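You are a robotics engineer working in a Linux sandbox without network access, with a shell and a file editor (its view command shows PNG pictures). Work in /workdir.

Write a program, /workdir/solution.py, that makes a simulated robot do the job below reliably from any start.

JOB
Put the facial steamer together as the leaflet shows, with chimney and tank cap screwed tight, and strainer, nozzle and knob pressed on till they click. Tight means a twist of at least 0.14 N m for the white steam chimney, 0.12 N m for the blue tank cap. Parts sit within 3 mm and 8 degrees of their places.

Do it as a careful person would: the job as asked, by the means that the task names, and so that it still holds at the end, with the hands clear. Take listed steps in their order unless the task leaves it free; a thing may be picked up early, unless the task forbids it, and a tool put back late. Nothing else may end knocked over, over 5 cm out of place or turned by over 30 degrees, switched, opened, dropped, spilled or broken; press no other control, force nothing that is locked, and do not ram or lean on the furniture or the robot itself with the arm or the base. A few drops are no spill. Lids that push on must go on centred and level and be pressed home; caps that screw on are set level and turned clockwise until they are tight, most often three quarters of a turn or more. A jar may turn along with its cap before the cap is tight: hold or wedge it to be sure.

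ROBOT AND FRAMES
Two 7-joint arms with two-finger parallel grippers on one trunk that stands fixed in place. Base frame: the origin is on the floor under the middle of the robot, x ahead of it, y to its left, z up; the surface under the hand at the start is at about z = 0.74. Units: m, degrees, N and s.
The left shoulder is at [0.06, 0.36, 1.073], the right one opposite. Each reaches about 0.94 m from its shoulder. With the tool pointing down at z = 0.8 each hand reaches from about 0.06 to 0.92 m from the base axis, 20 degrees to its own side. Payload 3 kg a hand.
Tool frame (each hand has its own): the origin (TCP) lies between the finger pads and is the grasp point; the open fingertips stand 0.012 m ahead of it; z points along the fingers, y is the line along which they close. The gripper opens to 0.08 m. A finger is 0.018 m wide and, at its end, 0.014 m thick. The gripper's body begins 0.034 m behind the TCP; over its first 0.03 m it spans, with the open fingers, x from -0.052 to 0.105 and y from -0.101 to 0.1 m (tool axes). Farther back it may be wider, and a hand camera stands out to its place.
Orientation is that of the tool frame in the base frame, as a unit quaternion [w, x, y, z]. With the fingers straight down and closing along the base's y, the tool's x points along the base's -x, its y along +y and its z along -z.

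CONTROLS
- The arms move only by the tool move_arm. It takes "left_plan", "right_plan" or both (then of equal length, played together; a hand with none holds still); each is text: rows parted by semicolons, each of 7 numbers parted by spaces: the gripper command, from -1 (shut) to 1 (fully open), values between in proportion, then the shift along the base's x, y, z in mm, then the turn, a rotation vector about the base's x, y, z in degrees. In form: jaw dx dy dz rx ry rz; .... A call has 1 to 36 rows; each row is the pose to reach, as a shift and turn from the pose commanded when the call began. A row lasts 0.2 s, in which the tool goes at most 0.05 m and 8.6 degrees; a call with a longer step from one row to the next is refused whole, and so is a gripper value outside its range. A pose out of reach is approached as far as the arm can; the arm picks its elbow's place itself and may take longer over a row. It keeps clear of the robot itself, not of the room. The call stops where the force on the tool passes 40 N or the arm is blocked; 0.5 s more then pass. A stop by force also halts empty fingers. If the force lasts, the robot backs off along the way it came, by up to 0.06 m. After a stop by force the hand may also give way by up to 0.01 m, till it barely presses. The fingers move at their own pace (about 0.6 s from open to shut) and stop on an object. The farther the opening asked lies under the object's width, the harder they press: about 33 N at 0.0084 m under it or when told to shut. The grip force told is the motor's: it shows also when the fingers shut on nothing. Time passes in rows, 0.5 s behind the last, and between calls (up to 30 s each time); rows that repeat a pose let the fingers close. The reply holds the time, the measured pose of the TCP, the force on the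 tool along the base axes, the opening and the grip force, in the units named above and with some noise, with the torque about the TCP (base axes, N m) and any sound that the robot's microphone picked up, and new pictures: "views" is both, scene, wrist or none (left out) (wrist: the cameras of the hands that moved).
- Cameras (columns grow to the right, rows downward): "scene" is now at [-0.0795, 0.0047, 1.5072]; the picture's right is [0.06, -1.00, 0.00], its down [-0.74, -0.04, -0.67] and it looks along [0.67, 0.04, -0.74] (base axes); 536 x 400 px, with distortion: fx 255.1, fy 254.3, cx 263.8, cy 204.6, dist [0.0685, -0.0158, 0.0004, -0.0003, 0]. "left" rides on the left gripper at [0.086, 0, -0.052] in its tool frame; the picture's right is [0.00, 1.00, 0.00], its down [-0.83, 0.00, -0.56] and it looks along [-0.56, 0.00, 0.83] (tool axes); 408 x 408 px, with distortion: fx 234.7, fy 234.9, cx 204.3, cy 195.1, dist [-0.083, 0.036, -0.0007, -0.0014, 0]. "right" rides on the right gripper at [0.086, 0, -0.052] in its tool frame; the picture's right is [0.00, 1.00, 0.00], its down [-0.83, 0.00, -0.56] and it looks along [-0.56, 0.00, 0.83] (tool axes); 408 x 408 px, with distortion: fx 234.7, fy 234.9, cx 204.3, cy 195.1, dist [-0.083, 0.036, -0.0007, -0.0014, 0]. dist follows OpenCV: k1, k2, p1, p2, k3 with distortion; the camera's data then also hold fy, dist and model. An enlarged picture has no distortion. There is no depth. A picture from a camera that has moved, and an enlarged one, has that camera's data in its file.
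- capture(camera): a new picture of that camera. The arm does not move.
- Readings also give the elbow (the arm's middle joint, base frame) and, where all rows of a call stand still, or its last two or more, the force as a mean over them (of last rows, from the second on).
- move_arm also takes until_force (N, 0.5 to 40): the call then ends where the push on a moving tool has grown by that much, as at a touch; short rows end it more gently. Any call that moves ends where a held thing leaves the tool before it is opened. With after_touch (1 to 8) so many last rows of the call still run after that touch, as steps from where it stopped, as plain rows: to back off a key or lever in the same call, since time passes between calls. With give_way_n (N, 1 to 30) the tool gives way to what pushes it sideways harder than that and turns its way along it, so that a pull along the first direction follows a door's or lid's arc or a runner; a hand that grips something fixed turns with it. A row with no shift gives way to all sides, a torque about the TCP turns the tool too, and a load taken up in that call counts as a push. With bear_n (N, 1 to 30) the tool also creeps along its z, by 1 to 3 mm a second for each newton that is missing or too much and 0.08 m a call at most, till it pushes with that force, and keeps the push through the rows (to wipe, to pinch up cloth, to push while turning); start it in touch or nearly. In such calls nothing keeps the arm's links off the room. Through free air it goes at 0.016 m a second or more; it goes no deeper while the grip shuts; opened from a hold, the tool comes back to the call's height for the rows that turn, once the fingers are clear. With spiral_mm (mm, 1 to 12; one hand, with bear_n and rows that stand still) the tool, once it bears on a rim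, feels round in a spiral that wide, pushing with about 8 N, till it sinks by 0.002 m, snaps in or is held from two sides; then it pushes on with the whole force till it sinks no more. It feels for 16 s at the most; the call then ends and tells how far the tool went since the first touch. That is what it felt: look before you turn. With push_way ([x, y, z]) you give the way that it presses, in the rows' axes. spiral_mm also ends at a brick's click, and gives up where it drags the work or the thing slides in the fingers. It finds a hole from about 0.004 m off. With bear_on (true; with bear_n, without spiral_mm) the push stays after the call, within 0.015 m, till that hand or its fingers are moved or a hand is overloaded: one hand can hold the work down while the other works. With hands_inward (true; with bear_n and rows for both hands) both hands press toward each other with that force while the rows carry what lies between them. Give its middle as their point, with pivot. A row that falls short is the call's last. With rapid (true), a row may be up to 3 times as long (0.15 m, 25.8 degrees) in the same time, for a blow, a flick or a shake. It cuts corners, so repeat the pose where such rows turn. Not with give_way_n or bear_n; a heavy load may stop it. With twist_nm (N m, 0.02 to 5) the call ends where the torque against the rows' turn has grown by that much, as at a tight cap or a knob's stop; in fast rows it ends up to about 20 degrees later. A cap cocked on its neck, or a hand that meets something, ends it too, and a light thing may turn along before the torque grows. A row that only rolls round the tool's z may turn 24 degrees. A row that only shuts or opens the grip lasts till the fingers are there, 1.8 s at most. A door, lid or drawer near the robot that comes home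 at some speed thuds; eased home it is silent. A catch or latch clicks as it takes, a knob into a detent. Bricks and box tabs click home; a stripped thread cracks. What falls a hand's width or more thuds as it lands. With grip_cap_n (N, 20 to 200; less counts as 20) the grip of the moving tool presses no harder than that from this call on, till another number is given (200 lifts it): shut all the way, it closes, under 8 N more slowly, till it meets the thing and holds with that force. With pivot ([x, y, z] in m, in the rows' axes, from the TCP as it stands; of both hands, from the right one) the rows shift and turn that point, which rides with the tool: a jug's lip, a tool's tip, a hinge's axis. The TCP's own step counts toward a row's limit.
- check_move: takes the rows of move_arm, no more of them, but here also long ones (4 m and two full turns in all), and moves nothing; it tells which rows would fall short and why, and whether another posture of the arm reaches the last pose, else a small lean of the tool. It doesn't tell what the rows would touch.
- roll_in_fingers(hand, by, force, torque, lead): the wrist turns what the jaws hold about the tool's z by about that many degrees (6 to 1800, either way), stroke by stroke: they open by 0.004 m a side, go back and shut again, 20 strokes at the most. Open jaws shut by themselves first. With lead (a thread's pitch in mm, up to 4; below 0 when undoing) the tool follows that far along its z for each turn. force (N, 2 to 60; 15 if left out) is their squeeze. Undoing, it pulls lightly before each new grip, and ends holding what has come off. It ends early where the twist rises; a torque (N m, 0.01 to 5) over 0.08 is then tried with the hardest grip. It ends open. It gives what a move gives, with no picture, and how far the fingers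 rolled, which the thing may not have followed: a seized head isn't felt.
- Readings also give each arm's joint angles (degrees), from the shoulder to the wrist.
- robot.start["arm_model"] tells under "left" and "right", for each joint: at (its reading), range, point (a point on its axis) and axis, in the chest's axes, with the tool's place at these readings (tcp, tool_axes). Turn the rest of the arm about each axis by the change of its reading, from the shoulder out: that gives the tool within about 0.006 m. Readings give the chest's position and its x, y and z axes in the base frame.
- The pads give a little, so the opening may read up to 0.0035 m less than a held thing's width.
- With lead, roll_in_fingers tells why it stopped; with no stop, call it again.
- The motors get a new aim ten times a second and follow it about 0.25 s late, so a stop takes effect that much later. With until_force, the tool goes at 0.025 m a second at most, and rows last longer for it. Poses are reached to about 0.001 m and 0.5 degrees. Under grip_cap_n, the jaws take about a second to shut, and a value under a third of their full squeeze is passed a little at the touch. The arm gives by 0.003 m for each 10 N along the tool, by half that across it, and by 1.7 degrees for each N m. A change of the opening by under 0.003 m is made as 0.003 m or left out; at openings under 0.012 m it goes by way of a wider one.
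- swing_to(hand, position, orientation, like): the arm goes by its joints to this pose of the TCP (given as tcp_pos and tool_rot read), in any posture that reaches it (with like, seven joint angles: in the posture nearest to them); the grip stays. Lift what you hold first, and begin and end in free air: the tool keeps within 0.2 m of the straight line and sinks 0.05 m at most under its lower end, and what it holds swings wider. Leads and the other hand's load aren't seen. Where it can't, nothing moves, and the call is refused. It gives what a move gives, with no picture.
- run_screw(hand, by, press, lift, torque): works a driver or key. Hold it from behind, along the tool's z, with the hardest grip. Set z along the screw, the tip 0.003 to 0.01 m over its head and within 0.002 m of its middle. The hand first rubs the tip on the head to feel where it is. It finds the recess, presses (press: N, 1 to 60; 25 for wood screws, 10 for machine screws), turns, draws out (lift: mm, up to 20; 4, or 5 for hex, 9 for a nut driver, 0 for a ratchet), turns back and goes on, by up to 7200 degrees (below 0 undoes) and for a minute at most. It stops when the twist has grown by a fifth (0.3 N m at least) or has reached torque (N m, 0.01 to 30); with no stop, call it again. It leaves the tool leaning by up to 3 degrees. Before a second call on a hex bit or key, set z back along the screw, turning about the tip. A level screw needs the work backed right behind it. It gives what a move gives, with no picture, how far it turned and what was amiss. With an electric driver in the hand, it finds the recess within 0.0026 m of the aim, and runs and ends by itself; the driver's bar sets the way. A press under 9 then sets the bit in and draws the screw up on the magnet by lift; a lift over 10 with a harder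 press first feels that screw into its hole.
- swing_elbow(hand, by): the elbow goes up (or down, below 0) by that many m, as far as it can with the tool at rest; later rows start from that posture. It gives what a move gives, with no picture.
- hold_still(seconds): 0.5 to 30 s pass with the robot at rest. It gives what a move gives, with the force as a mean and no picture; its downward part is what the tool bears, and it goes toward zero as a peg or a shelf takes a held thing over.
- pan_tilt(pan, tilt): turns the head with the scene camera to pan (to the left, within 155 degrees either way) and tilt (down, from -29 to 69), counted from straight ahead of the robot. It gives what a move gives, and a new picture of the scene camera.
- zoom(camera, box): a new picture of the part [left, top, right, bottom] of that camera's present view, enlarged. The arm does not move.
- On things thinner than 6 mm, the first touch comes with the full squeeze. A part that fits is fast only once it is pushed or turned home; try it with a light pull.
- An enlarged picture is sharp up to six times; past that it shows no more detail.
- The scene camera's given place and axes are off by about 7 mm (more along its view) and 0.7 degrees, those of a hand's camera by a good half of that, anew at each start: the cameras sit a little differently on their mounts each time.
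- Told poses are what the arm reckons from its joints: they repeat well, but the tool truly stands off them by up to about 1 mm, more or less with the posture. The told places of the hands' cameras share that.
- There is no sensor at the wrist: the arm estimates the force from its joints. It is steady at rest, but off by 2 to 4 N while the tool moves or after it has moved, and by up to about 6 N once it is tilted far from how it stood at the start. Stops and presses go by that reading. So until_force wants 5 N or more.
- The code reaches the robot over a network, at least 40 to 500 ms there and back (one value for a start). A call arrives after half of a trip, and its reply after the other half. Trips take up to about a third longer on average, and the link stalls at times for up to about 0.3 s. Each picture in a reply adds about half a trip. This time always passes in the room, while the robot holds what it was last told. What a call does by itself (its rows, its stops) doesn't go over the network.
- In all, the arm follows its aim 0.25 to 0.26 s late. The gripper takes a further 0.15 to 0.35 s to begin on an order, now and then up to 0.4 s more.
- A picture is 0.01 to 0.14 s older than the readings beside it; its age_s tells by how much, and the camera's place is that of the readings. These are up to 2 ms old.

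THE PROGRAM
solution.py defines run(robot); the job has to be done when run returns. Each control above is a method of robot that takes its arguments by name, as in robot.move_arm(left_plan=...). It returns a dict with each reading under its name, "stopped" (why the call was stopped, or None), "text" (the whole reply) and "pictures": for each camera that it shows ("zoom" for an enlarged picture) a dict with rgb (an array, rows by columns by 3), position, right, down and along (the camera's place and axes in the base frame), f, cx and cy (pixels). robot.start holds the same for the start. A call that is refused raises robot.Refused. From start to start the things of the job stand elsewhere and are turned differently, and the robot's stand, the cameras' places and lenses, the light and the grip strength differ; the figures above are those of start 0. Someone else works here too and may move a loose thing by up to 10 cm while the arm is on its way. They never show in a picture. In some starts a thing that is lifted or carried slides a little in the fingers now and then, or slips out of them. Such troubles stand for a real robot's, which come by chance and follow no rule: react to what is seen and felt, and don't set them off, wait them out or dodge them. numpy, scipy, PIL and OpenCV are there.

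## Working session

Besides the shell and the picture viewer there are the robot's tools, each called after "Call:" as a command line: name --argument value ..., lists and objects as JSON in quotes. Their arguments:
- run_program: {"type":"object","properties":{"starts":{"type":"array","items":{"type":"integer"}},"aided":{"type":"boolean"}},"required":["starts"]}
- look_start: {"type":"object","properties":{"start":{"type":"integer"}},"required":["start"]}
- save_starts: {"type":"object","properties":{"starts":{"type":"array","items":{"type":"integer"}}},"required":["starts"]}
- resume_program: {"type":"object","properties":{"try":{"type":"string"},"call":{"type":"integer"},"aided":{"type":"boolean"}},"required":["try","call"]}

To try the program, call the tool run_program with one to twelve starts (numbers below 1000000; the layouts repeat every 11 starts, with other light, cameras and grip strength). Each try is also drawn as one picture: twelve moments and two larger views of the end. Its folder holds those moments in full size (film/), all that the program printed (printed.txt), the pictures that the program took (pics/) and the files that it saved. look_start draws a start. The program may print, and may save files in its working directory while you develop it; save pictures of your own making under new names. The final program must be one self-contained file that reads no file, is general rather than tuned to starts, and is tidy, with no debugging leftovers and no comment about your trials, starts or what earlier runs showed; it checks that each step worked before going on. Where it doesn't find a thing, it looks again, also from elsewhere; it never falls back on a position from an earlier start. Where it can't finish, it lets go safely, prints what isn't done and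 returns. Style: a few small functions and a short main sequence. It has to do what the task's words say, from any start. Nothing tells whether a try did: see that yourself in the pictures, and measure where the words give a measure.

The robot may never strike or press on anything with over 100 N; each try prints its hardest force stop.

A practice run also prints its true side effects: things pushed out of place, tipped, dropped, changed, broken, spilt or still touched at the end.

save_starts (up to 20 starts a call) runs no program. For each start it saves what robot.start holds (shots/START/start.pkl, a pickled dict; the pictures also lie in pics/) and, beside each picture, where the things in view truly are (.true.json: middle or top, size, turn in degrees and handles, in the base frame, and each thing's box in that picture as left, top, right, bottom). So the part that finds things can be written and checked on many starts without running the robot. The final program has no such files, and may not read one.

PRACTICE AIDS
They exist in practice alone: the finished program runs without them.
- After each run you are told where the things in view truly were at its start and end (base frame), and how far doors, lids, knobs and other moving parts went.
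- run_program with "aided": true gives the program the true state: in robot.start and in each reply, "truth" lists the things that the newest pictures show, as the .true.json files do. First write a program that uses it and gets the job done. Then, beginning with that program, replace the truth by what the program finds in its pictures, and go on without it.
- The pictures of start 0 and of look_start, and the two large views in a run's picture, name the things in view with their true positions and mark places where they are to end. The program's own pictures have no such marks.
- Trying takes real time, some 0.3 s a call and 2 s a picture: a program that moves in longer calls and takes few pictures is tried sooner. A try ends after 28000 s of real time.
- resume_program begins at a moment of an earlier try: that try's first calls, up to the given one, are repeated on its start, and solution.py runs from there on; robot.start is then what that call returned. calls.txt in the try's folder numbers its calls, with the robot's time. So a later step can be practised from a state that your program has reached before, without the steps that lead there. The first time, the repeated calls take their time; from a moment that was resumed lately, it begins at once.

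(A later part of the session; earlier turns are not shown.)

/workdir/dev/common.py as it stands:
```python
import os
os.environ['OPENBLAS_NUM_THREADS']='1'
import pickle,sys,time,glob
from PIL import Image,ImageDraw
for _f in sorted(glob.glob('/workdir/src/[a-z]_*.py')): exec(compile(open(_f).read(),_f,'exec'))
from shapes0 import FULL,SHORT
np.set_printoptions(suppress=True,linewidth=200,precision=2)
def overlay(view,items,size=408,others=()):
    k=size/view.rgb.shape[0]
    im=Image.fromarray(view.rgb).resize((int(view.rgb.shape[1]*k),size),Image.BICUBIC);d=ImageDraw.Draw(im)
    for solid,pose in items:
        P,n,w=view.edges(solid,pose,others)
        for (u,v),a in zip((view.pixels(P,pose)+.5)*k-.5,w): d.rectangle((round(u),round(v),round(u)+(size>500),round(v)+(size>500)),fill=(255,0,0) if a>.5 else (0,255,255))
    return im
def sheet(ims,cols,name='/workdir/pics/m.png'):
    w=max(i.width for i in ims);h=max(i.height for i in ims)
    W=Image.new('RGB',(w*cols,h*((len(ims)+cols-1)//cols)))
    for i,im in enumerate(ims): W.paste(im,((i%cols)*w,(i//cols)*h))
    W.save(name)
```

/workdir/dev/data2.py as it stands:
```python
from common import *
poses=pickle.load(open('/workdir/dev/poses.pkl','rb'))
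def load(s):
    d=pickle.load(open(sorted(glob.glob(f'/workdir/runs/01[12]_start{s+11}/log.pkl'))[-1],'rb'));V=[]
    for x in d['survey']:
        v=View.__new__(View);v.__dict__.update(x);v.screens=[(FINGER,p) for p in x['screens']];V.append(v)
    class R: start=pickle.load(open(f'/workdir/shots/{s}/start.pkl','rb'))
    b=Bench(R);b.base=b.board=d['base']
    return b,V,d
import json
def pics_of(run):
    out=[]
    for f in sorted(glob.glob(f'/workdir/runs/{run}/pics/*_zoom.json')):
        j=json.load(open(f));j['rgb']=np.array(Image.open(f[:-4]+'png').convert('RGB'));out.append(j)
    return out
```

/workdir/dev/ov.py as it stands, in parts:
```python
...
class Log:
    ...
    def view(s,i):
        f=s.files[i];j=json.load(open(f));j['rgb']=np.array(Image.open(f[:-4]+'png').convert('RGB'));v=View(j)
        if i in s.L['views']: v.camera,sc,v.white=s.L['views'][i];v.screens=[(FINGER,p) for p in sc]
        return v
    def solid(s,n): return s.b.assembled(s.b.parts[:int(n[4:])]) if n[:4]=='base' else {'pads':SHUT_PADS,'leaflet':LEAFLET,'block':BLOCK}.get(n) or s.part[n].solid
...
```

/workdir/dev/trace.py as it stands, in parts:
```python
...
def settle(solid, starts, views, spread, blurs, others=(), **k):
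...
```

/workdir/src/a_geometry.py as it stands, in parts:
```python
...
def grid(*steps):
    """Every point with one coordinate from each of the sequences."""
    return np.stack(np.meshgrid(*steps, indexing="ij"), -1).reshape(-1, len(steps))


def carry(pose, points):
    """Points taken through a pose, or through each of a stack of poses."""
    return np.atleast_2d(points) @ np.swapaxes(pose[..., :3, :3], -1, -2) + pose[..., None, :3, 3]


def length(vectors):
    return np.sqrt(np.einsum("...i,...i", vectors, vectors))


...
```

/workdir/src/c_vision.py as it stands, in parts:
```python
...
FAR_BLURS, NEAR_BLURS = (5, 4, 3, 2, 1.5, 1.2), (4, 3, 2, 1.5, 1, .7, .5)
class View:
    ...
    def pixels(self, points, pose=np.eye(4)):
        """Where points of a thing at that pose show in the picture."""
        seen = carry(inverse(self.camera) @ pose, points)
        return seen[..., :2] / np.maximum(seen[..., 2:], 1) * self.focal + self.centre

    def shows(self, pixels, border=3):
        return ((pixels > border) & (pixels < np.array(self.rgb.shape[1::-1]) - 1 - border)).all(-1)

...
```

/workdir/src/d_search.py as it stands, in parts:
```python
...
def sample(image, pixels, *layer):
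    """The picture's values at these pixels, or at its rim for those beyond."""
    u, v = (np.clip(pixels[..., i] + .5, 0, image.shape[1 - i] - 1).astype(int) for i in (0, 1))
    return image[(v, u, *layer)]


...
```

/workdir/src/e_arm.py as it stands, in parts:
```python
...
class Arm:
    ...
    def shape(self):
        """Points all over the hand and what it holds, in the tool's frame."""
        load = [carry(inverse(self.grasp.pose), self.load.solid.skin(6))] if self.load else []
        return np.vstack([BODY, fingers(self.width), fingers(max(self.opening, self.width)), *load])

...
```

```bash
cd /workdir; for s in 23 24 25 26; do echo == $s; grep -h "roll_in\|SEATED\|Setback\|spiral\|heard" runs/014_start$s/out.txt | sed "s/{'by'//; s/'force': 30, //; s/, 'lead': 3}//; s/the twist at the wrist rose to the torque asked for/TQ/" | cut -c1-190 | grep -v "'fingers rolled: \(120\|90\).0', 'strokes: 2'" | awk '/SEATED/{printf "%s %s; ", $4,$6; next}{print ""; print}' | grep -v '^$'; done
```

```text
== 23
boiler 0.8; filter 2.4; ring 0.7; chimney 4.1; 
130  362s       roll_in_fingers l : 120, 'torque': 0.168 [652.5  56.1 870.5] F [-0.1, -0.4, -0.5] T 0.07 w 63.7 j7 -49.5 TQ ['fingers rolled: 42.0', 'strokes: 2']
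132  368s       roll_in_fingers l : 10, 'torque': 0.28 [652.7  55.3 870.3] F [-1.1, -0.5, 0.0] T 0.1 w 63.4 j7 -50.9  ['fingers rolled: 10.0', 'strokes: 1']
135  383s       roll_in_fingers l : 10, 'torque': 0.28 [652.8  55.7 870.8] F [-0.6, -0.3, 0.1] T 0.16 w 63.4 j7 -49.2 TQ ['fingers rolled: 0.0', 'strokes: 2']
chimney 0.3; basket 1.1; 
Setback: the fingers met something on the way to the red aroma stone
stone 0.5; nozzle 0.9; 
230  593s       move_arm r {'until_force': 30} [655.   57.5 927.1] F [0.8, -0.1, 1.8] T 0.03 w 0.0 j7 -105.3 stopped in row 14 (right hand): TOUCH ['heard: snap']
tank 0.8; strainer 1.2; 
262  660s       move_arm r {'until_force': 30} [662.1 -47.7 882.6] F [1.2, 0.3, -0.5] T -0.06 w 0.0 j7 -70.0 stopped in row 14 (right hand): TOUCH ['heard: snap']
cap 4.8; 
294  770s       roll_in_fingers r : 90, 'torque': 0.144 [660.7 -47.3 869.7] F [-0.1, -0.1, -1.3] T -0.05 w 54.7 j7 -11.3 TQ ['fingers rolled: 63.0', 'strokes: 3']
296  786s       roll_in_fingers r : 10, 'torque': 0.24 [660.9 -48.2 871. ] F [-0.5, 1.1, -0.9] T 0.08 w 54.4 j7 -86.2 TQ ['fingers rolled: 1.0', 'strokes: 2']
cap 0.7; knob 1.5; 
317  828s       move_arm r {'until_force': 30} [590.3 -57.4 825.2] F [1.0, 0.6, 0.3] T 0.1 w 0.0 j7 -36.4 stopped in row 12 (right hand): TOUCH ['heard: snap']
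cup 0.9; vial -0.4; hood -0.3; 
== 24
boiler -0.1; 
Setback: it slipped out of the fingers
filter 1.8; ring 0.2; chimney 3.9; 
182  493s       roll_in_fingers l : 120, 'torque': 0.168 [653.1 106.7 869.6] F [1.2, 0.4, -0.5] T 0.26 w 62.7 j7 -25.0 TQ ['fingers rolled: 42.0', 'strokes: 2']
184  508s       roll_in_fingers l : 10, 'torque': 0.28 [653.1 106.9 869.7] F [0.7, 0.1, -0.8] T 0.22 w 63.0 j7 -24.2 TQ ['fingers rolled: 0.0', 'strokes: 2']
chimney 0.1; basket 0.4; stone 1.0; nozzle 1.0; 
236  627s       move_arm l {'until_force': 30} [654.  106.6 926.8] F [2.0, -0.1, 1.8] T 0.27 w 0.0 j7 26.8 stopped in row 14 (left hand): TOUCH ['heard: snap']
tank 0.5; strainer 3.5; 
269  714s       move_arm r {'until_force': 30} [664.3   2.4 882.4] F [1.8, -1.5, 4.3] T -0.21 w 0.0 j7 -65.8 stopped in row 14 (right hand): TOUCH ['heard: snap']
cap 3.5; 
299  823s       roll_in_fingers r : 90, 'torque': 0.144 [663.5   1.9 870.3] F [-1.8, 1.7, 1.4] T -0.25 w 54.6 j7 -8.2 TQ ['fingers rolled: 63.0', 'strokes: 3']
301  840s       roll_in_fingers r : 10, 'torque': 0.24 [662.4   3.2 870.5] F [-1.0, -1.8, 3.0] T -0.1 w 54.0 j7 -76.7 TQ ['fingers rolled: 1.0', 'strokes: 2']
cap -0.9; 
Setback: no grasp reaches the black steam knob
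Setback: no grasp reaches the black steam knob
Setback: no grasp reaches the black steam knob
Setback: no grasp reaches the black steam knob
Setback: no grasp reaches the black steam knob
Setback: it found no way there; nothing moved
Setback: it found no way there; nothing moved
Setback: it found no way there; nothing moved
== 25
Setback: the steel boiler cup is not where it was
Setback: the steel boiler cup is not where it was
boiler 0.8; filter 1.4; ring 0.3; chimney 4.2; 
211  546s       roll_in_fingers l : 120, 'torque': 0.168 [652.2   7.4 869.4] F [-1.5, 2.0, 0.5] T 0.08 w 63.6 j7 -48.3 TQ ['fingers rolled: 42.0', 'strokes: 2']
213  560s       roll_in_fingers l : 10, 'torque': 0.28 [652.3   7.5 869.5] F [-2.4, 0.7, 1.1] T 0.26 w 61.9 j7 -46.8 TQ ['fingers rolled: 0.0', 'strokes: 2']
chimney 0.0; basket 1.0; stone 1.3; nozzle 1.4; 
262  653s       move_arm l {'until_force': 30} [651.8   7.6 926.4] F [-1.6, 1.1, 3.9] T 0.13 w 0.0 j7 4.3 stopped in row 15 (left hand): TOUCH ['heard: snap']
tank 0.6; 
289  725s       move_arm r {'bear_n': 10, 'spiral_mm': 4, 'push_way': [0, 0, -1]} [ 661.9 -100.7  875.6] F [1.4, -0.3, 2.9] T 0.38 w 26.2 j7 -94.4 stopped in row 3 (right hand): it sank and 
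strainer 1.2; 
296  739s       move_arm r {'until_force': 30} [663.3 -95.8 883.2] F [0.6, 0.5, 4.1] T 0.1 w 0.0 j7 -27.0 stopped in row 13 (right hand): TOUCH ['heard: snap']
cap 4.0; 
331  875s       roll_in_fingers r : 90, 'torque': 0.144 [661.9 -97.  870.5] F [-0.2, 0.0, 1.4] T 0.13 w 54.4 j7 -20.2 TQ ['fingers rolled: 63.0', 'strokes: 3']
333  891s       roll_in_fingers r : 10, 'torque': 0.24 [661.6 -96.6 870.5] F [1.4, -0.3, 0.5] T 0.11 w 54.1 j7 -87.9 TQ ['fingers rolled: 0.0', 'strokes: 2']
cap 0.1; knob 1.1; 
354  931s       move_arm r {'until_force': 30} [ 592.3 -108.4  825.5] F [-1.1, -1.7, 5.9] T 0.25 w 0.0 j7 -36.9 stopped in row 13 (right hand): TOUCH ['heard: snap']
cup 0.7; vial 0.8; hood -0.0; 
== 26
boiler 0.3; 
Setback: the blue scale filter is not where it was
filter 1.8; ring -0.8; chimney 3.2; 
155  398s       roll_in_fingers l : 120, 'torque': 0.168 [703.6  55.6 870.6] F [-0.7, 0.5, -0.6] T -0.28 w 63.7 j7 -53.2 TQ ['fingers rolled: 41.0', 'strokes: 2']
157  404s       roll_in_fingers l : 10, 'torque': 0.28 [703.6  55.5 870.4] F [-1.7, 1.5, -0.2] T -0.13 w 63.5 j7 -54.3  ['fingers rolled: 10.0', 'strokes: 1']
160  418s       roll_in_fingers l : 10, 'torque': 0.28 [703.8  55.7 870.7] F [-0.4, 0.5, -1.7] T -0.13 w 62.9 j7 -50.8 TQ ['fingers rolled: 0.0', 'strokes: 2']
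chimney -0.6; basket 0.4; stone 0.7; nozzle 1.0; 
209  508s       move_arm l {'until_force': 30} [706.1  56.2 927.5] F [1.2, 0.0, 3.4] T -0.18 w 0.0 j7 -1.7 stopped in row 15 (left hand): TOUCH ['heard: snap']
tank 0.5; strainer 2.7; 
242  580s       move_arm r {'until_force': 30} [714.4 -46.7 883.1] F [0.5, -1.1, 3.2] T 0.1 w 0.0 j7 -29.1 stopped in row 14 (right hand): TOUCH ['heard: snap']
cap 4.4; 
272  686s       roll_in_fingers r : 90, 'torque': 0.144 [711.6 -46.7 870.7] F [0.7, -0.7, -2.0] T -0.09 w 54.5 j7 -15.8 TQ ['fingers rolled: 62.0', 'strokes: 3']
274  701s       roll_in_fingers r : 10, 'torque': 0.24 [711.8 -46.3 871.1] F [-0.3, 0.6, -0.1] T -0.08 w 54.0 j7 -88.9 TQ ['fingers rolled: 1.0', 'strokes: 2']
cap 0.7; knob 1.8; 
295  741s       move_arm r {'until_force': 30} [642.  -57.5 825.7] F [-1.8, -0.6, 2.4] T -0.06 w 0.0 j7 -14.8 stopped in row 13 (right hand): TOUCH ['heard: snap']
cup -0.5; vial 0.0; hood -1.5; 
```

```bash
cd /workdir; grep -v "locate_base\|calibrate\|roll_in\|inspect\|SEATED" runs/014_start24/out.txt | cut -c1-200 | awk 'NR<75 || /stock|Setback|PICK|stopped|swing/' | grep -v "until_force': 8\|until_force': 30" | head -120
```

```text
  0    0s BEARINGS
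 45   82s    found hood 15  [884. 425. 778.] t68 0.71 | [943. 429. 778.] t68 0.28 
 45   82s    found chimney 15  [488.  45. 769.] t92 0.68 | [ 921. -543.  796.] t42 0.34 
 45   82s    found tank 15  [505. -64. 793.] t0 0.74 | [505. -64. 777.] t180 0.76 
 45   82s    found nozzle 15  [418. 146. 758.] t0 0.78 | [419. 145. 748.] t164 0.63 
 45   82s    found filter 15  [501. 498. 770.] t0 0.86 | [501. 498. 768.] t177 0.51 
 45   82s    found boiler 15  [588. 322. 770.] t175 0.63 | [588. 322. 771.] t5 0.64 
 45   82s    found ring 15  [588. 493. 743.] t0 0.80 | [588. 493. 743.] t180 0.80 
 45   82s    found vial 15  [ 539. -298.  776.] t0 0.69 | [ 539. -298.  772.] t176 0.64 
 45   82s    found cup 15  [ 779. -154.  763.] t179 0.68 | [ 778. -153.  767.] t0 0.65 
 45   82s    found cap 15  [596. -99. 761.] t0 0.70 | [596. -99. 761.] t180 0.57 
 45   82s    found basket 15  [353. 300. 753.] t0 0.83 | [351. 302. 752.] t177 0.72 
 45   82s    found strainer 15  [ 734. -322.  761.] t84 0.58 | [ 734. -321.  761.] t102 0.52 
 50  127s    found strainer 2  [ 734. -321.  761.] t84 0.60 | [ 731. -326.  765.] t166 0.43 
 50  127s    found stone 15  [712. 495. 756.] t0 0.78 | [712. 495. 756.] t180 0.79 
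 50  127s    found knob 15  [806. 725. 753.] t90 0.59 | [832. 746. 754.] t90 0.52 
 55  152s    found knob 2  [1031.  420.  751.] t22 0.52 | [983. 420. 752.] t18 0.42 
 55  152s    stock [636.5  59.1 792.7] t0 yaw 0.2 [] cpu 76
 55  152s PICK boiler [585.8 321.2 746.1] t5 l lean-0 z51 w44 tilt5 gap12 fall0 cost0.4 cpu 79
 57  164s      fit 191 look boiler pic 22 0.81 [590.8 323.3 747.7] t0 moved 5.7
 59  168s      fit 195 look boiler pic 23 0.80 [590.7 323.2 747.8] t0 moved 0.2
 62  174s      width 42.8 held
 64  178s      fit 196 look_in_hand boiler pic [24] 0.79 moved [-0.1  0.4  0.7] [ 0.7 -0.   0. ]
 64  178s PUT boiler seat [652.5 107.4 768.3] t0 l lean-1 z50 w44 tilt1 gap12 fall0 cost0.0 tool [652.6 107.3 818.6]
 69  187s PICK filter [501.5 498.  739.4] t0 l lean-0 z60 w14 tilt0 gap12 fall0 cost0.3 cpu 83
 71  193s      fit 203 look filter pic 26 0.86 [502.4 498.2 739.7] t0 moved 1.0
 73  197s      fit 207 look filter pic 27 0.85 [502.2 498.6 740. ] t0 moved 0.5
 76  202s      width 12.9 held
 77  206s       move_arm l {} [654.7 179.4 891.9] F [0.2, 0.1, 0.0] T 0.23 w 0.0 j7 -55.5 stopped in row 12 (left hand): the held thing left the tool []
Setback: it slipped out of the fingers
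 77  206s BEARINGS
113  271s    found filter 15  [650. 217. 779.] t0 0.76 | [636. 221. 774.] t175 0.43 
113  271s    found strainer 15  [ 731. -321.  760.] t84 0.58 | [ 734. -325.  760.] t84 0.36 
118  298s    found strainer 2  [ 730. -320.  761.] t84 0.55 | [ 730. -320.  761.] t84 0.55 
118  298s    found knob 15  [815. 758. 753.] t90 0.57 | [802. 727. 753.] t90 0.54 
123  318s    found knob 2  [762. 770. 753.] t90 0.31 | [757. 754. 754.] t89 0.31 
127  328s    found knob 2  [982. 426. 754.] t15 0.66 | [992. 408. 748.] t17 0.52 
127  328s    stock [636.5  59.  792.8] t0 yaw 0.3 [] cpu 112
127  328s PICK filter [650.1 217.4 747.7] t0 l lean-0 z60 w14 tilt0 gap12 fall0 cost0.5 cpu 113
129  338s      fit 298 look filter pic 49 0.83 [651.4 218.5 748.1] t0 moved 1.7
131  342s      fit 302 look filter pic 50 0.83 [651.5 218.4 748.2] t0 moved 0.2
134  348s      width 12.9 held
136  350s      fit 303 look_in_hand filter pic [51] 0.89 moved [-0.  -0.  -0.1] [ 0.3 -0.  -0. ]
136  350s PUT filter seat [652.4 107.4 771.7] t0 l lean-0 z60 w14 tilt0 gap12 fall0 cost0.0 tool [652.9 107.5 831.8]
141  360s PICK ring [587.8 492.9 739.1] t0 l lean-0 z14 w5 tilt0 gap12 fall0 cost0.3 cpu 116
143  366s      fit 308 look ring pic 53 0.90 [589.2 493.8 740.4] t0 moved 2.1
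145  370s      fit 310 look ring pic 54 0.89 [589.  493.8 740.4] t0 moved 0.2
148  375s      width 4.5 held
150  379s      fit 311 look_in_hand ring pic [55] 0.84 moved [0.4 0.2 0.5] [-0.   0.3  0. ]
150  379s PUT ring seat [652.5 106.8 805.4] t0 l lean-0 z14 w5 tilt0 gap-2 fall11 cost6.7 tool [658.5 130.2 830. ]
155  387s PICK chimney [446.9  23.1 770. ] t92 l lean-72 z75 w42 tilt20 gap12 fall0 cost1.9 cpu 120
157  394s      fit 318 look chimney pic 57 0.91 [445.3  23.5 772.7] t92 moved 3.2
159  397s      fit 322 look chimney pic 58 0.93 [445.3  23.2 772.8] t92 moved 0.2
162  403s      width 41.2 held
164  410s      fit 323 look_in_hand chimney pic [59] 0.90 moved [ 0.  -0.1 -0.4] [-0.7 -0.2 -0. ]
164  410s PUT chimney seat [652.2 105.4 798.5] t0 l lean-71 z76 w42 tilt71 gap12 fall0 cost3.5 tool [652.4 111.9 874.2]
188  513s PICK basket [355.9 301.6 738.8] t7 r lean-0 z32 w35 tilt7 gap12 fall0 cost0.8 cpu 126
192  532s      fit 333 look basket pic 63 0.85 [353.7 301.5 740.5] t0 moved 3.8
194  535s      fit 337 look basket pic 64 0.86 [353.7 301.3 740.6] t0 moved 0.3
197  541s      width 33.9 held
199  546s      fit 338 look_in_hand basket pic [65] 0.84 moved [ 0.  -0.3  0.1] [-0.1 -0.2  0. ]
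199  546s PUT basket seat [652.7 106.2 871.1] t0 r lean0 z31 w35 tilt0 gap12 fall0 cost0.0 tool [652.6 106.5 902.5]
204  554s PICK stone [712.2 494.5 739.1] t0 l lean-0 z37 w20 tilt0 gap12 fall0 cost0.6 cpu 132
207  570s      fit 343 look stone pic 67 0.88 [713.  495.1 739.9] t0 moved 1.3
209  573s      fit 345 look stone pic 68 0.89 [712.9 494.9 740.3] t0 moved 0.4
212  579s      width 19.0 held
214  583s      fit 346 look_in_hand stone pic [69] 0.91 moved [-0.6  0.1 -0.4] [ 0.1  0.3 -0. ]
214  583s PUT stone seat [652.9 106.9 874. ] t0 l lean-0 z37 w20 tilt0 gap12 fall0 cost0.0 tool [653.7 106.8 911.4]
219  591s PICK nozzle [418.3 145.6 740.3] t0 l lean-0 z28 w44 tilt0 gap12 fall0 cost0.6 cpu 135
237  629s PICK tank [504.8 -64.2 748.4] t0 r lean-0 z66 w50 tilt0 gap12 fall0 cost0.5 cpu 139
252  663s PICK strainer [ 725.8 -336.   758.6] t84 r lean-60 z36 w27 tilt24 gap12 fall0 cost0.4 cpu 144
270  716s PICK cap [595.8 -98.6 747.2] t0 r lean-0 z21 w36 tilt0 gap12 fall0 cost0.2 cpu 160
Setback: no grasp reaches the black steam knob
345  937s    stock [637.   58.9 793.1] t0 yaw -0.2 [] cpu 189
345  937s PICK knob [831.2 753.6 753.5] t90 l lean-180 z9 w17 tilt45 gap12 fall0 cost2.7 cpu 193
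Setback: no grasp reaches the black steam knob
385 1024s    stock [636.6  59.3 793. ] t0 yaw -0.1 [] cpu 208
Setback: no grasp reaches the black steam knob
429 1121s    stock [636.9  58.9 793.1] t0 yaw -0.1 [] cpu 229
Setback: no grasp reaches the black steam knob
473 1223s    stock [636.7  59.  793. ] t0 yaw -0.1 [] cpu 251
Setback: no grasp reaches the black steam knob
510 1309s    stock [637.   58.6 793.4] t0 yaw -0.2 [] cpu 381
510 1309s PICK knob [ 213.7 -331.6  753.4] t90 l lean72 z12 w28 tilt18 gap12 fall0 cost3.2 cpu 381
Setback: it found no way there; nothing moved
551 1423s    stock [636.3  59.5 793.1] t0 yaw -0.0 [] cpu 392
551 1423s PICK knob [ 213.7 -331.6  753.4] t90 l lean72 z12 w28 tilt18 gap12 fall0 cost2.7 cpu 393
Setback: it found no way there; nothing moved
561 1452s       swing_to l {'position': [0.32, 0.46774, 1.2010391910392355]} [ 319.4  467.9 1201. ] F [0.9, -0.6, -0.4] T 0.34 w 54.0 j7 -23.0  []
594 1510s    stock [636.8  59.  793.1] t0 yaw -0.1 [] cpu 403
594 1510s PICK knob [ 213.7 -331.6  753.4] t90 l lean72 z12 w28 tilt18 gap12 fall0 cost2.9 cpu 403
Setback: it found no way there; nothing moved
```

View /workdir/runs/014_start24/film.png

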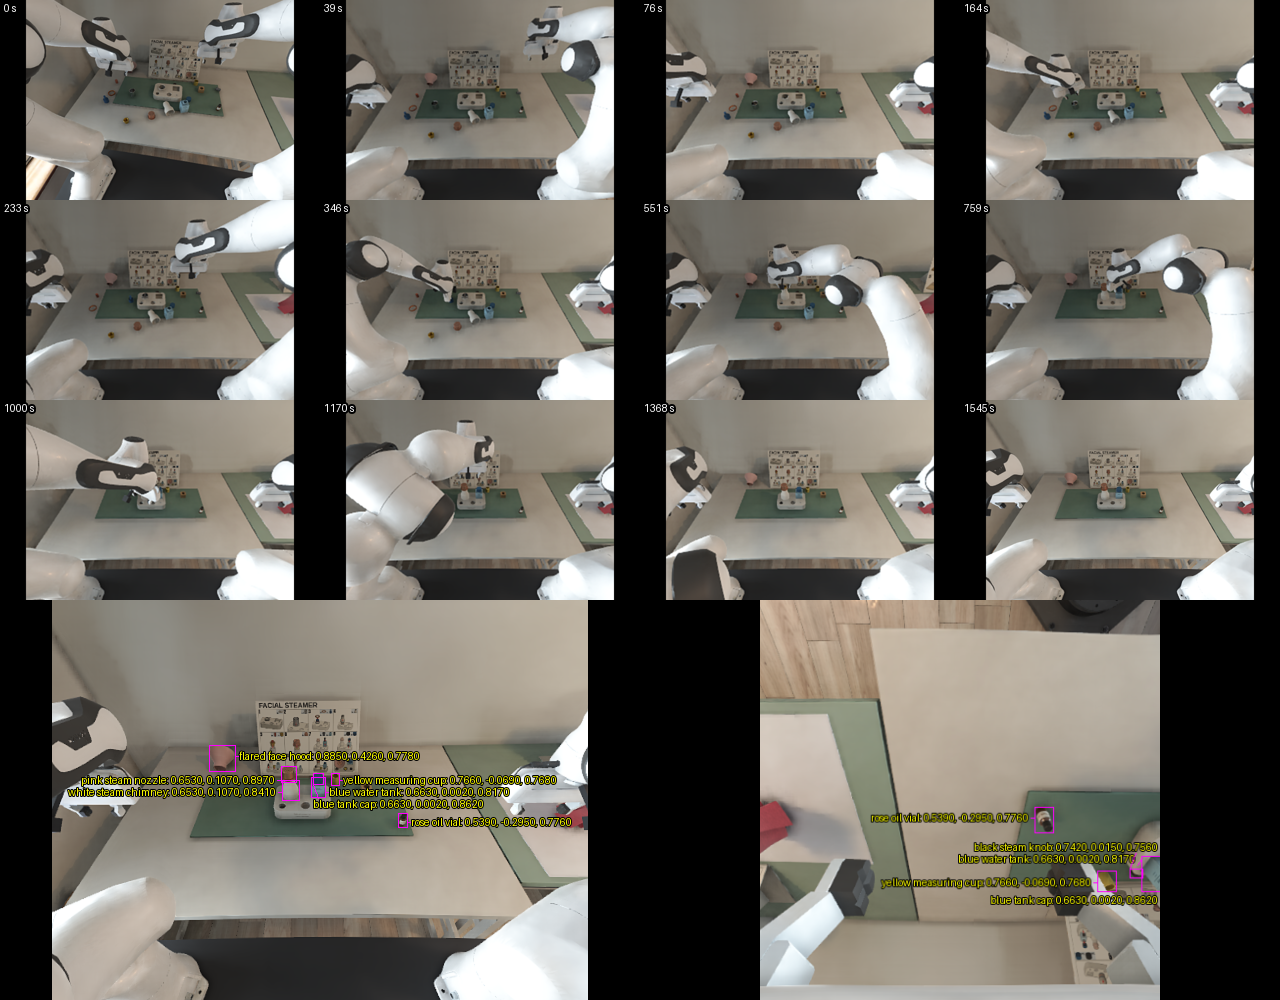

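```bash
cd /workdir; f(){ grep -v "calibrate\|roll_in\|SEATED" runs/014_start$1/out.txt | cut -c1-230 | grep -B$2 -A$3 "$4"; }; f 25 9 9 "Setback" | grep -v "found [^b]"; grep -n "40 N\|passe" runs/014_start25/out.txt | cut -c1-250; echo; f 23 4 14 Setback; echo; f 26 3 12 Setback
```

```text
 45   82s    found basket 15  [593. 271. 761.] t0 0.65 | [596. 272. 762.] t162 0.63 
 45   82s    stock [635.7 -40.8 794.1] t0 yaw 0.2 [] cpu 74
 45   82s PICK boiler [864.4 616.2 762.4] t90 l lean-48 z49 w44 tilt44 gap12 fall0 cost2.0 cpu 76
 47  117s      fit 175 look boiler pic 18 0.21 [822.9 641.  763.1] t90 moved 88.9
Setback: the steel boiler cup is not where it was
 47  117s BEARINGS
 49  121s       move_arm l {} [785.5 684.8 829.2] F [-3.0, -1.7, 0.8] T 0.3 w 70.0 j7 50.6 stopped in row 6 (left hand): the arm was blocked []
 50  122s       move_arm l {} [779.2 667.8 837.2] F [-1.6, -1.1, 1.2] T 0.31 w 70.0 j7 49.3 stopped in row 3 (left hand): the arm was blocked []
 83  184s      fit 176 locate_base base0 pic [33] 0.60 moved [ 0.1 -0.1  0.1] [-0.3 -0.3  0. ]
 83  184s    stock [635.8 -40.7 794.2] t0 yaw 0.2 [] cpu 89
 83  184s PICK boiler [861.7 617.7 763.2] t90 l lean-48 z49 w44 tilt44 gap12 fall0 cost1.8 cpu 90
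 85  199s      fit 208 look boiler pic 34 0.25 [824.4 645.3 754.8] t84 moved 87.4
Setback: the steel boiler cup is not where it was
 85  199s BEARINGS
 87  202s       move_arm l {} [783.4 684.3 827.5] F [-1.8, 0.0, 1.7] T 0.26 w 70.0 j7 51.8 stopped in row 6 (left hand): the arm was blocked (hand on something outside) []
 88  203s       move_arm l {} [778.5 683.2 834.2] F [-1.3, 0.7, 1.8] T 0.2 w 70.0 j7 51.2 stopped in row 2 (left hand): the force on the tool passed its limit at 40 N (the readings are from after the stop) []
121  266s      fit 209 locate_base base0 pic [49] 0.60 moved [ 0.3 -0.1  0.1] [-0.4 -0.1  0.2]
121  266s    found boiler 15  [748.  14. 773.] t0 0.70 | [749.  15. 773.] t180 0.70 
126  310s    stock [636.1 -40.7 794.4] t0 yaw 0.4 [] cpu 147
126  310s PICK boiler [748.1  14.2 748.8] t0 r lean-0 z51 w44 tilt0 gap12 fall0 cost0.4 cpu 149
35: 88  203s       move_arm l {} [778.5 683.2 834.2] F [-1.3, 0.7, 1.8] T 0.2 w 70.0 j7 51.2 stopped in row 2 (left hand): the force on the tool passed its limit at 40 N (the readings are from after the stop) []

153  414s PICK stone [453.  155.7 748.9] t90 r lean-48 z35 w20 tilt42 gap12 fall0 cost1.6 cpu 113
157  431s      fit 242 look stone pic 44 0.88 [488.6 162.4 749.7] t90 moved 3.3
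159  435s      fit 244 look stone pic 45 0.86 [488.4 162.3 749.4] t90 moved 0.3
160  437s       move_arm r {'until_force': 10} [451.8 158.  755.5] F [4.8, 1.5, -0.8] T -0.17 w 36.4 j7 -49.3 stopped in row 8 (right hand): TOUCH []
Setback: the fingers met something on the way to the red aroma stone
160  437s BEARINGS
197  508s      fit 245 locate_base base5 pic [60] 0.69 moved [ 0.3  0.2 -0.9] [-0.2  0.2 -0.3]
197  508s    stock [635.7   9.  792.8] t0 yaw -2.1 [] cpu 124
197  508s PICK stone [486.7 159.5 749.4] t90 r lean-48 z35 w20 tilt42 gap12 fall0 cost1.5 cpu 125
201  531s      fit 265 look stone pic 61 0.90 [488.8 162.4 749.7] t90 moved 3.6
203  535s      fit 267 look stone pic 62 0.85 [488.4 162.2 749.5] t90 moved 0.5
206  540s      width 19.1 held
208  546s      fit 268 look_in_hand stone pic [63] 0.81 moved [-0.1  0.3 -0.2] [ 0.1  0.1 -0. ]
208  546s      fit 269 locate_base base5 pic [63] 0.81 moved [-0.3  3.4 -0. ] [ 0.1 -0.2 -0.6]
208  546s PUT stone seat [653.4  58.5 873.3] t0 r lean-48 z35 w20 tilt48 gap12 fall2 cost1.7 tool [657.   54.4 910.6]
209  550s       move_arm r {'until_force': 8} [657.3  53.5 912.4] F [-1.7, -0.7, -2.6] T 0.05 w 19.1 j7 -110.7 stopped in row 13 (right hand): TOUCH []
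213  555s      fit 270 locate_base base5 pic [64] 0.82 moved [ 0.2  0.1 -0.4] [ 0.2 -0.3  0.3]
213  555s      fit 271 inspect stone pic [64] 0.92 moved [ 0.1 -0.   0.5] [-0.6  0.1 -0. ]
213  555s PICK nozzle [508.1 251.1 748. ] t0 r lean-0 z28 w44 tilt0 gap12 fall0 cost0.4 cpu 129

 59  135s PICK filter [557.7 189.8 746.1] t0 l lean-0 z60 w14 tilt0 gap12 fall0 cost0.3 cpu 111
 61  141s      fit 187 look filter pic 22 0.86 [558.2 189.2 747.6] t0 moved 1.7
 63  144s      fit 191 look filter pic 23 0.22 [565.7 182.2 809.7] t159 moved 79.6
Setback: the blue scale filter is not where it was
 63  144s BEARINGS
 99  205s      fit 192 locate_base base1 pic [38] 0.54 moved [-1.   0.5 -1.2] [ 0.3  0.4 -0.2]
 99  205s    found filter 15  [585. 133. 777.] t0 0.78 | [599. 128. 762.] t96 0.45 
 99  205s    stock [686.8   9.  792.5] t0 yaw -0.4 [] cpu 165
 99  205s PICK filter [585.2 132.6 745.6] t0 l lean-0 z60 w14 tilt0 gap12 fall0 cost0.2 cpu 167
101  239s      fit 234 look filter pic 39 0.86 [585.2 132.4 747.5] t0 moved 1.8
103  242s      fit 238 look filter pic 40 0.85 [584.8 132.3 748.1] t0 moved 0.8
106  247s      width 13.0 held
108  250s      fit 239 look_in_hand filter pic [41] 0.88 moved [-0.1 -0.2 -0.4] [0.  0.1 0. ]
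108  250s      fit 240 locate_base base1 pic [41] 0.69 moved [ 1.1 -0.   1. ] [-0.2 -0.2  0.1]
108  250s PUT filter seat [704.1  55.9 771.9] t0 l lean-0 z60 w14 tilt0 gap12 fall0 cost0.0 tool [703.8  56.3 832.3]
109  255s       move_arm l {'until_force': 8} [704.6  56.1 832.7] F [-1.4, 0.4, -0.5] T 0.06 w 13.0 j7 -17.3 stopped in row 19 (left hand): TOUCH []
```

```bash
cd /workdir/dev; grep "found" ../runs/014_start25/out.txt | grep -i "boiler" | cut -c1-150; python3 ov.py 014_start25 175 208 p14 p16 p15 p17 014_start24 p20 p21 p18 p19 014_start23 244 267
```

```text
 45   82s    found boiler 15  [850. 635. 762.] t90 0.61 | [764.  19. 782.] t41 0.48 
121  266s    found boiler 15  [748.  14. 773.] t0 0.70 | [749.  15. 773.] t180 0.70 
```

View /workdir/pics/m.png

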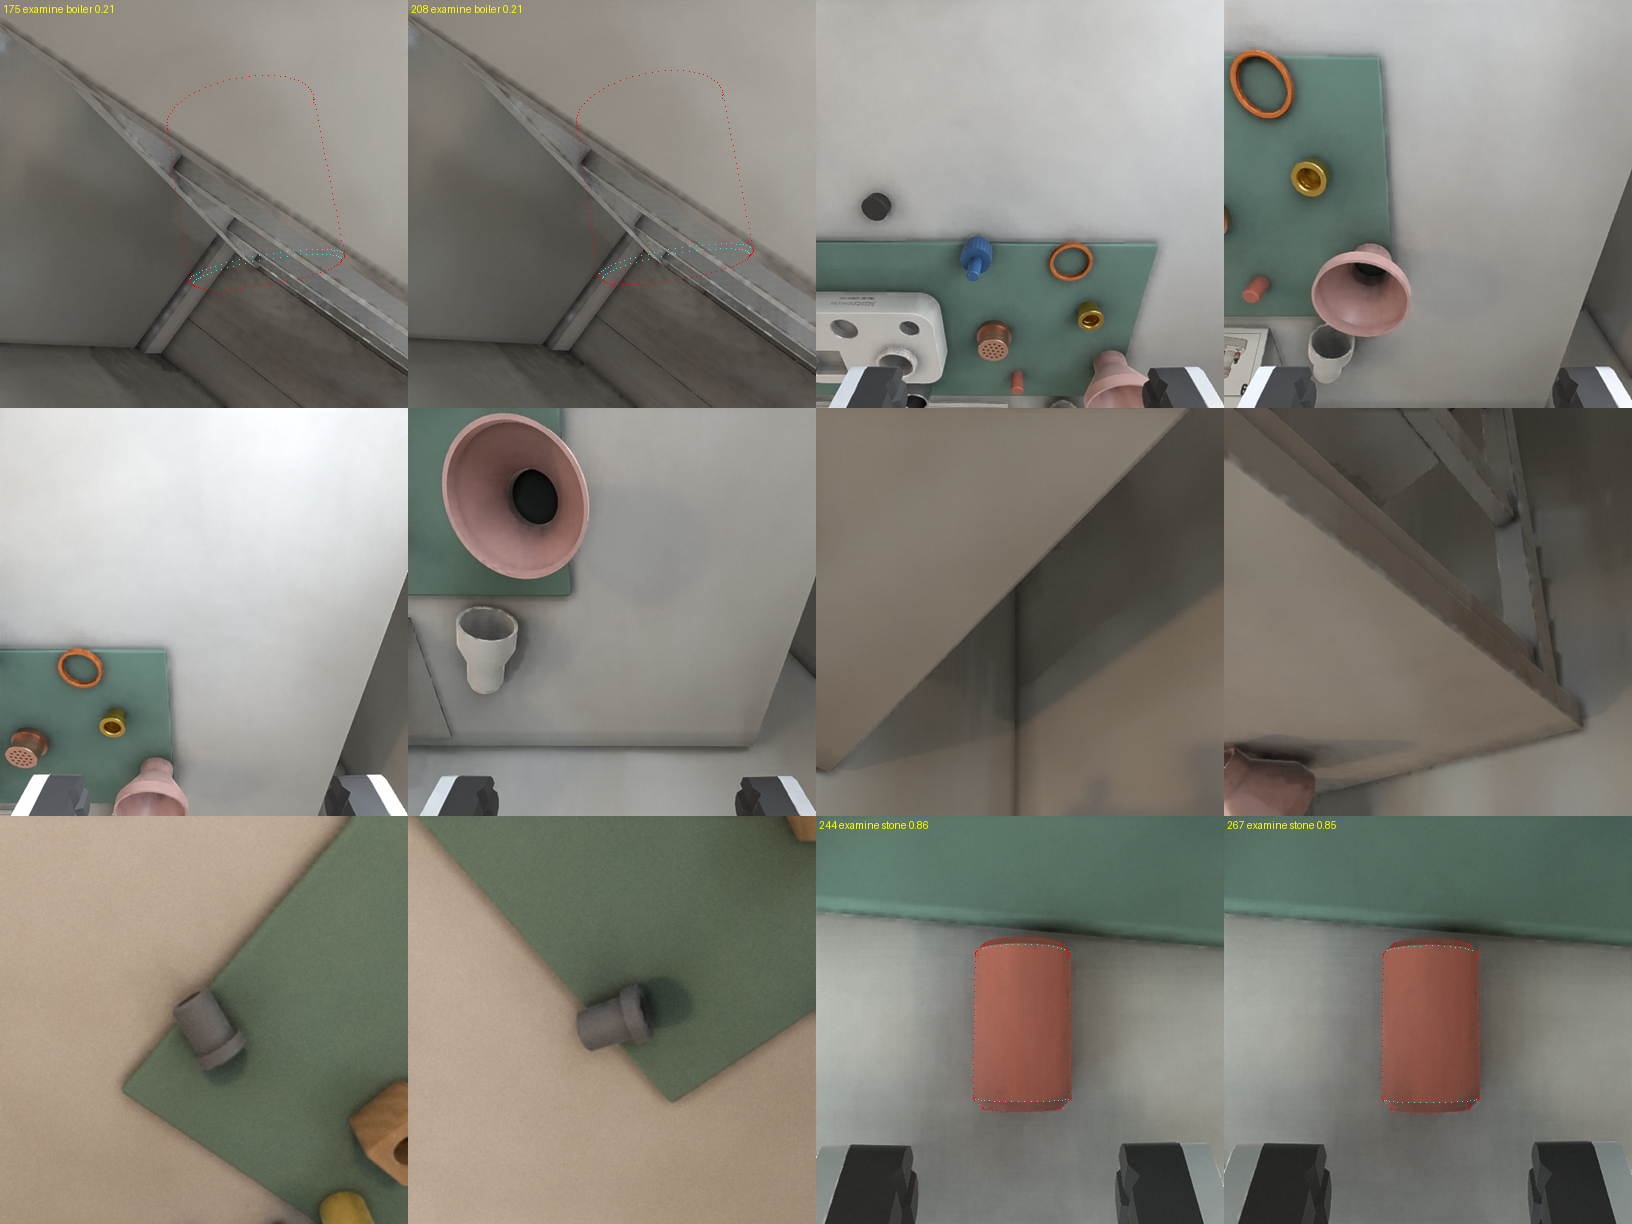

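```bash
cd /workdir/dev && cat > t2.py <<'EOF'
from data2 import *
ims=[]
for s in (0,1,2,3,4,6):
    b,V,d=load(s)
    xs=np.arange(560,-560,-3.);ys=np.arange(900,-900,-3.)
    P=carry(b.base,grid(xs,ys,[-53]));img=np.zeros((len(P),3),np.uint8);best=np.full(len(P),1e9)
    for v in V:
        px=v.pixels(P);ok=v.shows(px,2)&(px[:,1]<v.rgb.shape[0]*.87);dd=length(px-np.array(v.rgb.shape[1::-1])/2);m=ok&(dd<best);img[m]=sample(v.rgb,px[m]);best[m]=dd[m]
    im=Image.fromarray(img.reshape(len(xs),len(ys),3));D=ImageDraw.Draw(im)
    D.rectangle(((900-600)/3,(560-330)/3,(900+600)/3,(560+330)/3),outline=(255,0,0));D.text((3,3),'%d %s'%(s,b.base[:2,3].round()),fill=(255,255,0));ims.append(im)
sheet(ims,2)
EOF
python3 t2.py
```

```text
(no output)
```

View /workdir/pics/m.png

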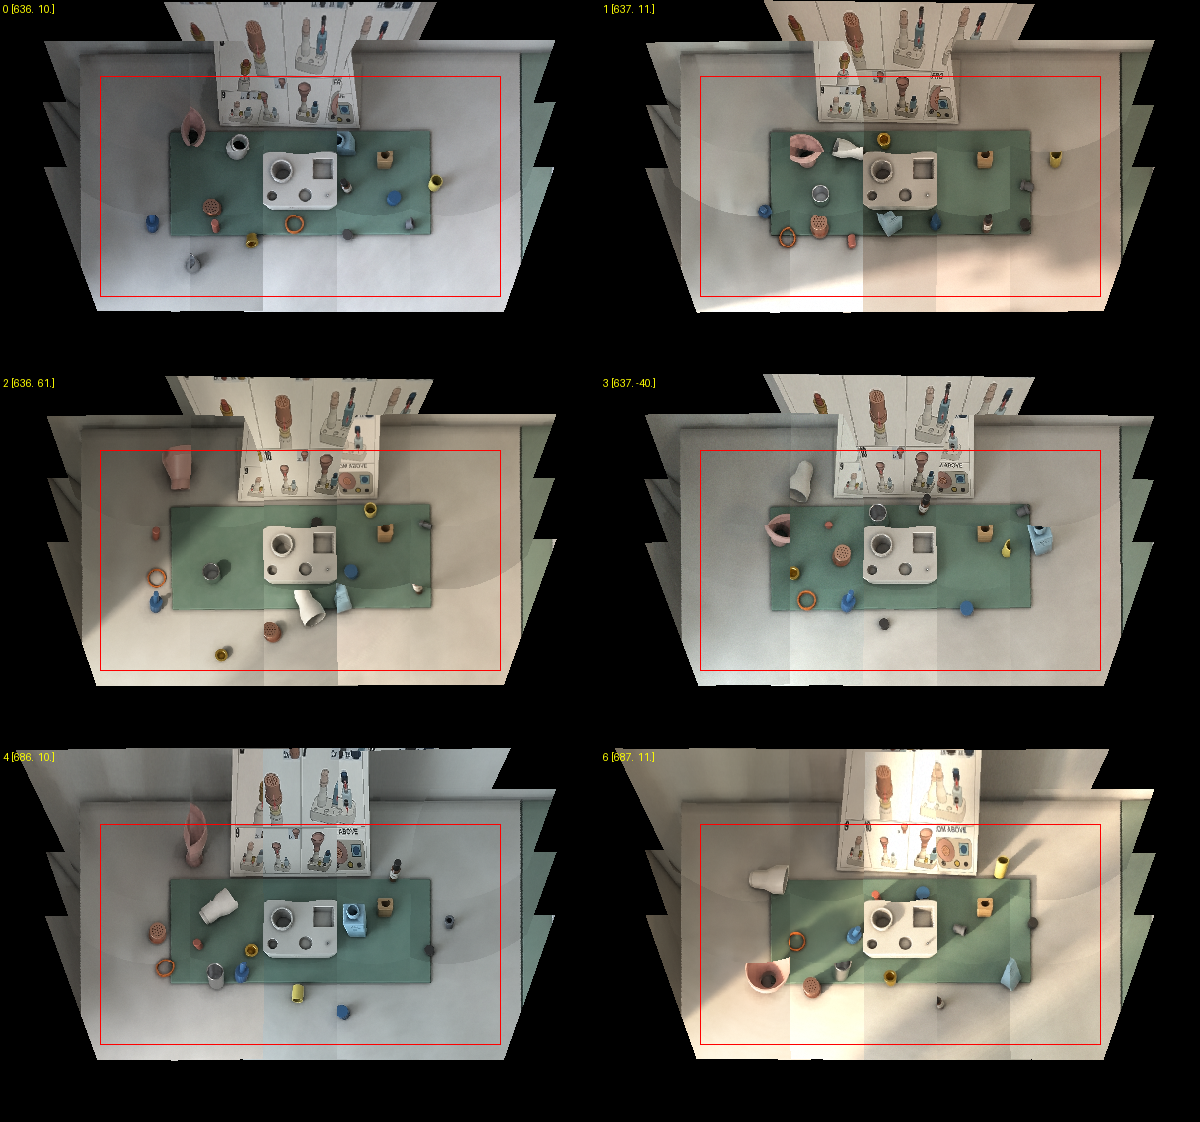

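```bash
cd /workdir/dev && cat > t3.py <<'EOF'
from ov import *
ims=[]
for r in ('014_start24','014_start25','014_start26'):
    G=Log(r)
    fs=[f for f in G.fits if f['name']=='strainer' and len(f['views'])==2 and f['share']>.48]
    f=max(fs,key=lambda f:f['share']) if fs else None
    if not f: continue
    s=G.solid('strainer')
    for i in f['views']:
        v=G.view(i);c=v.pixels(carry(f['pose'],s.middle))[0].astype(int);sub=copy(v);h=60
        sub.rgb=v.rgb[c[1]-h:c[1]+h,c[0]-h:c[0]+h];sub.centre=v.centre-(c-h)
        ims+= [overlay(sub,[],400),overlay(sub,[(s,f['pose'])],400)]
        print(r,i,f['share'],settle(s,[f['pose']],[v],(8,8,3,8,8,15),NEAR_BLURS)[1])
sheet(ims,4)
EOF
python3 t3.py
```

```text
014_start24 19 0.7845449570224439 0.708590097366596
014_start24 18 0.7845449570224439 0.6410086596237251
014_start25 51 0.8111402044429538 0.7265297465313689
014_start25 50 0.8111402044429538 0.6947682056620277
```

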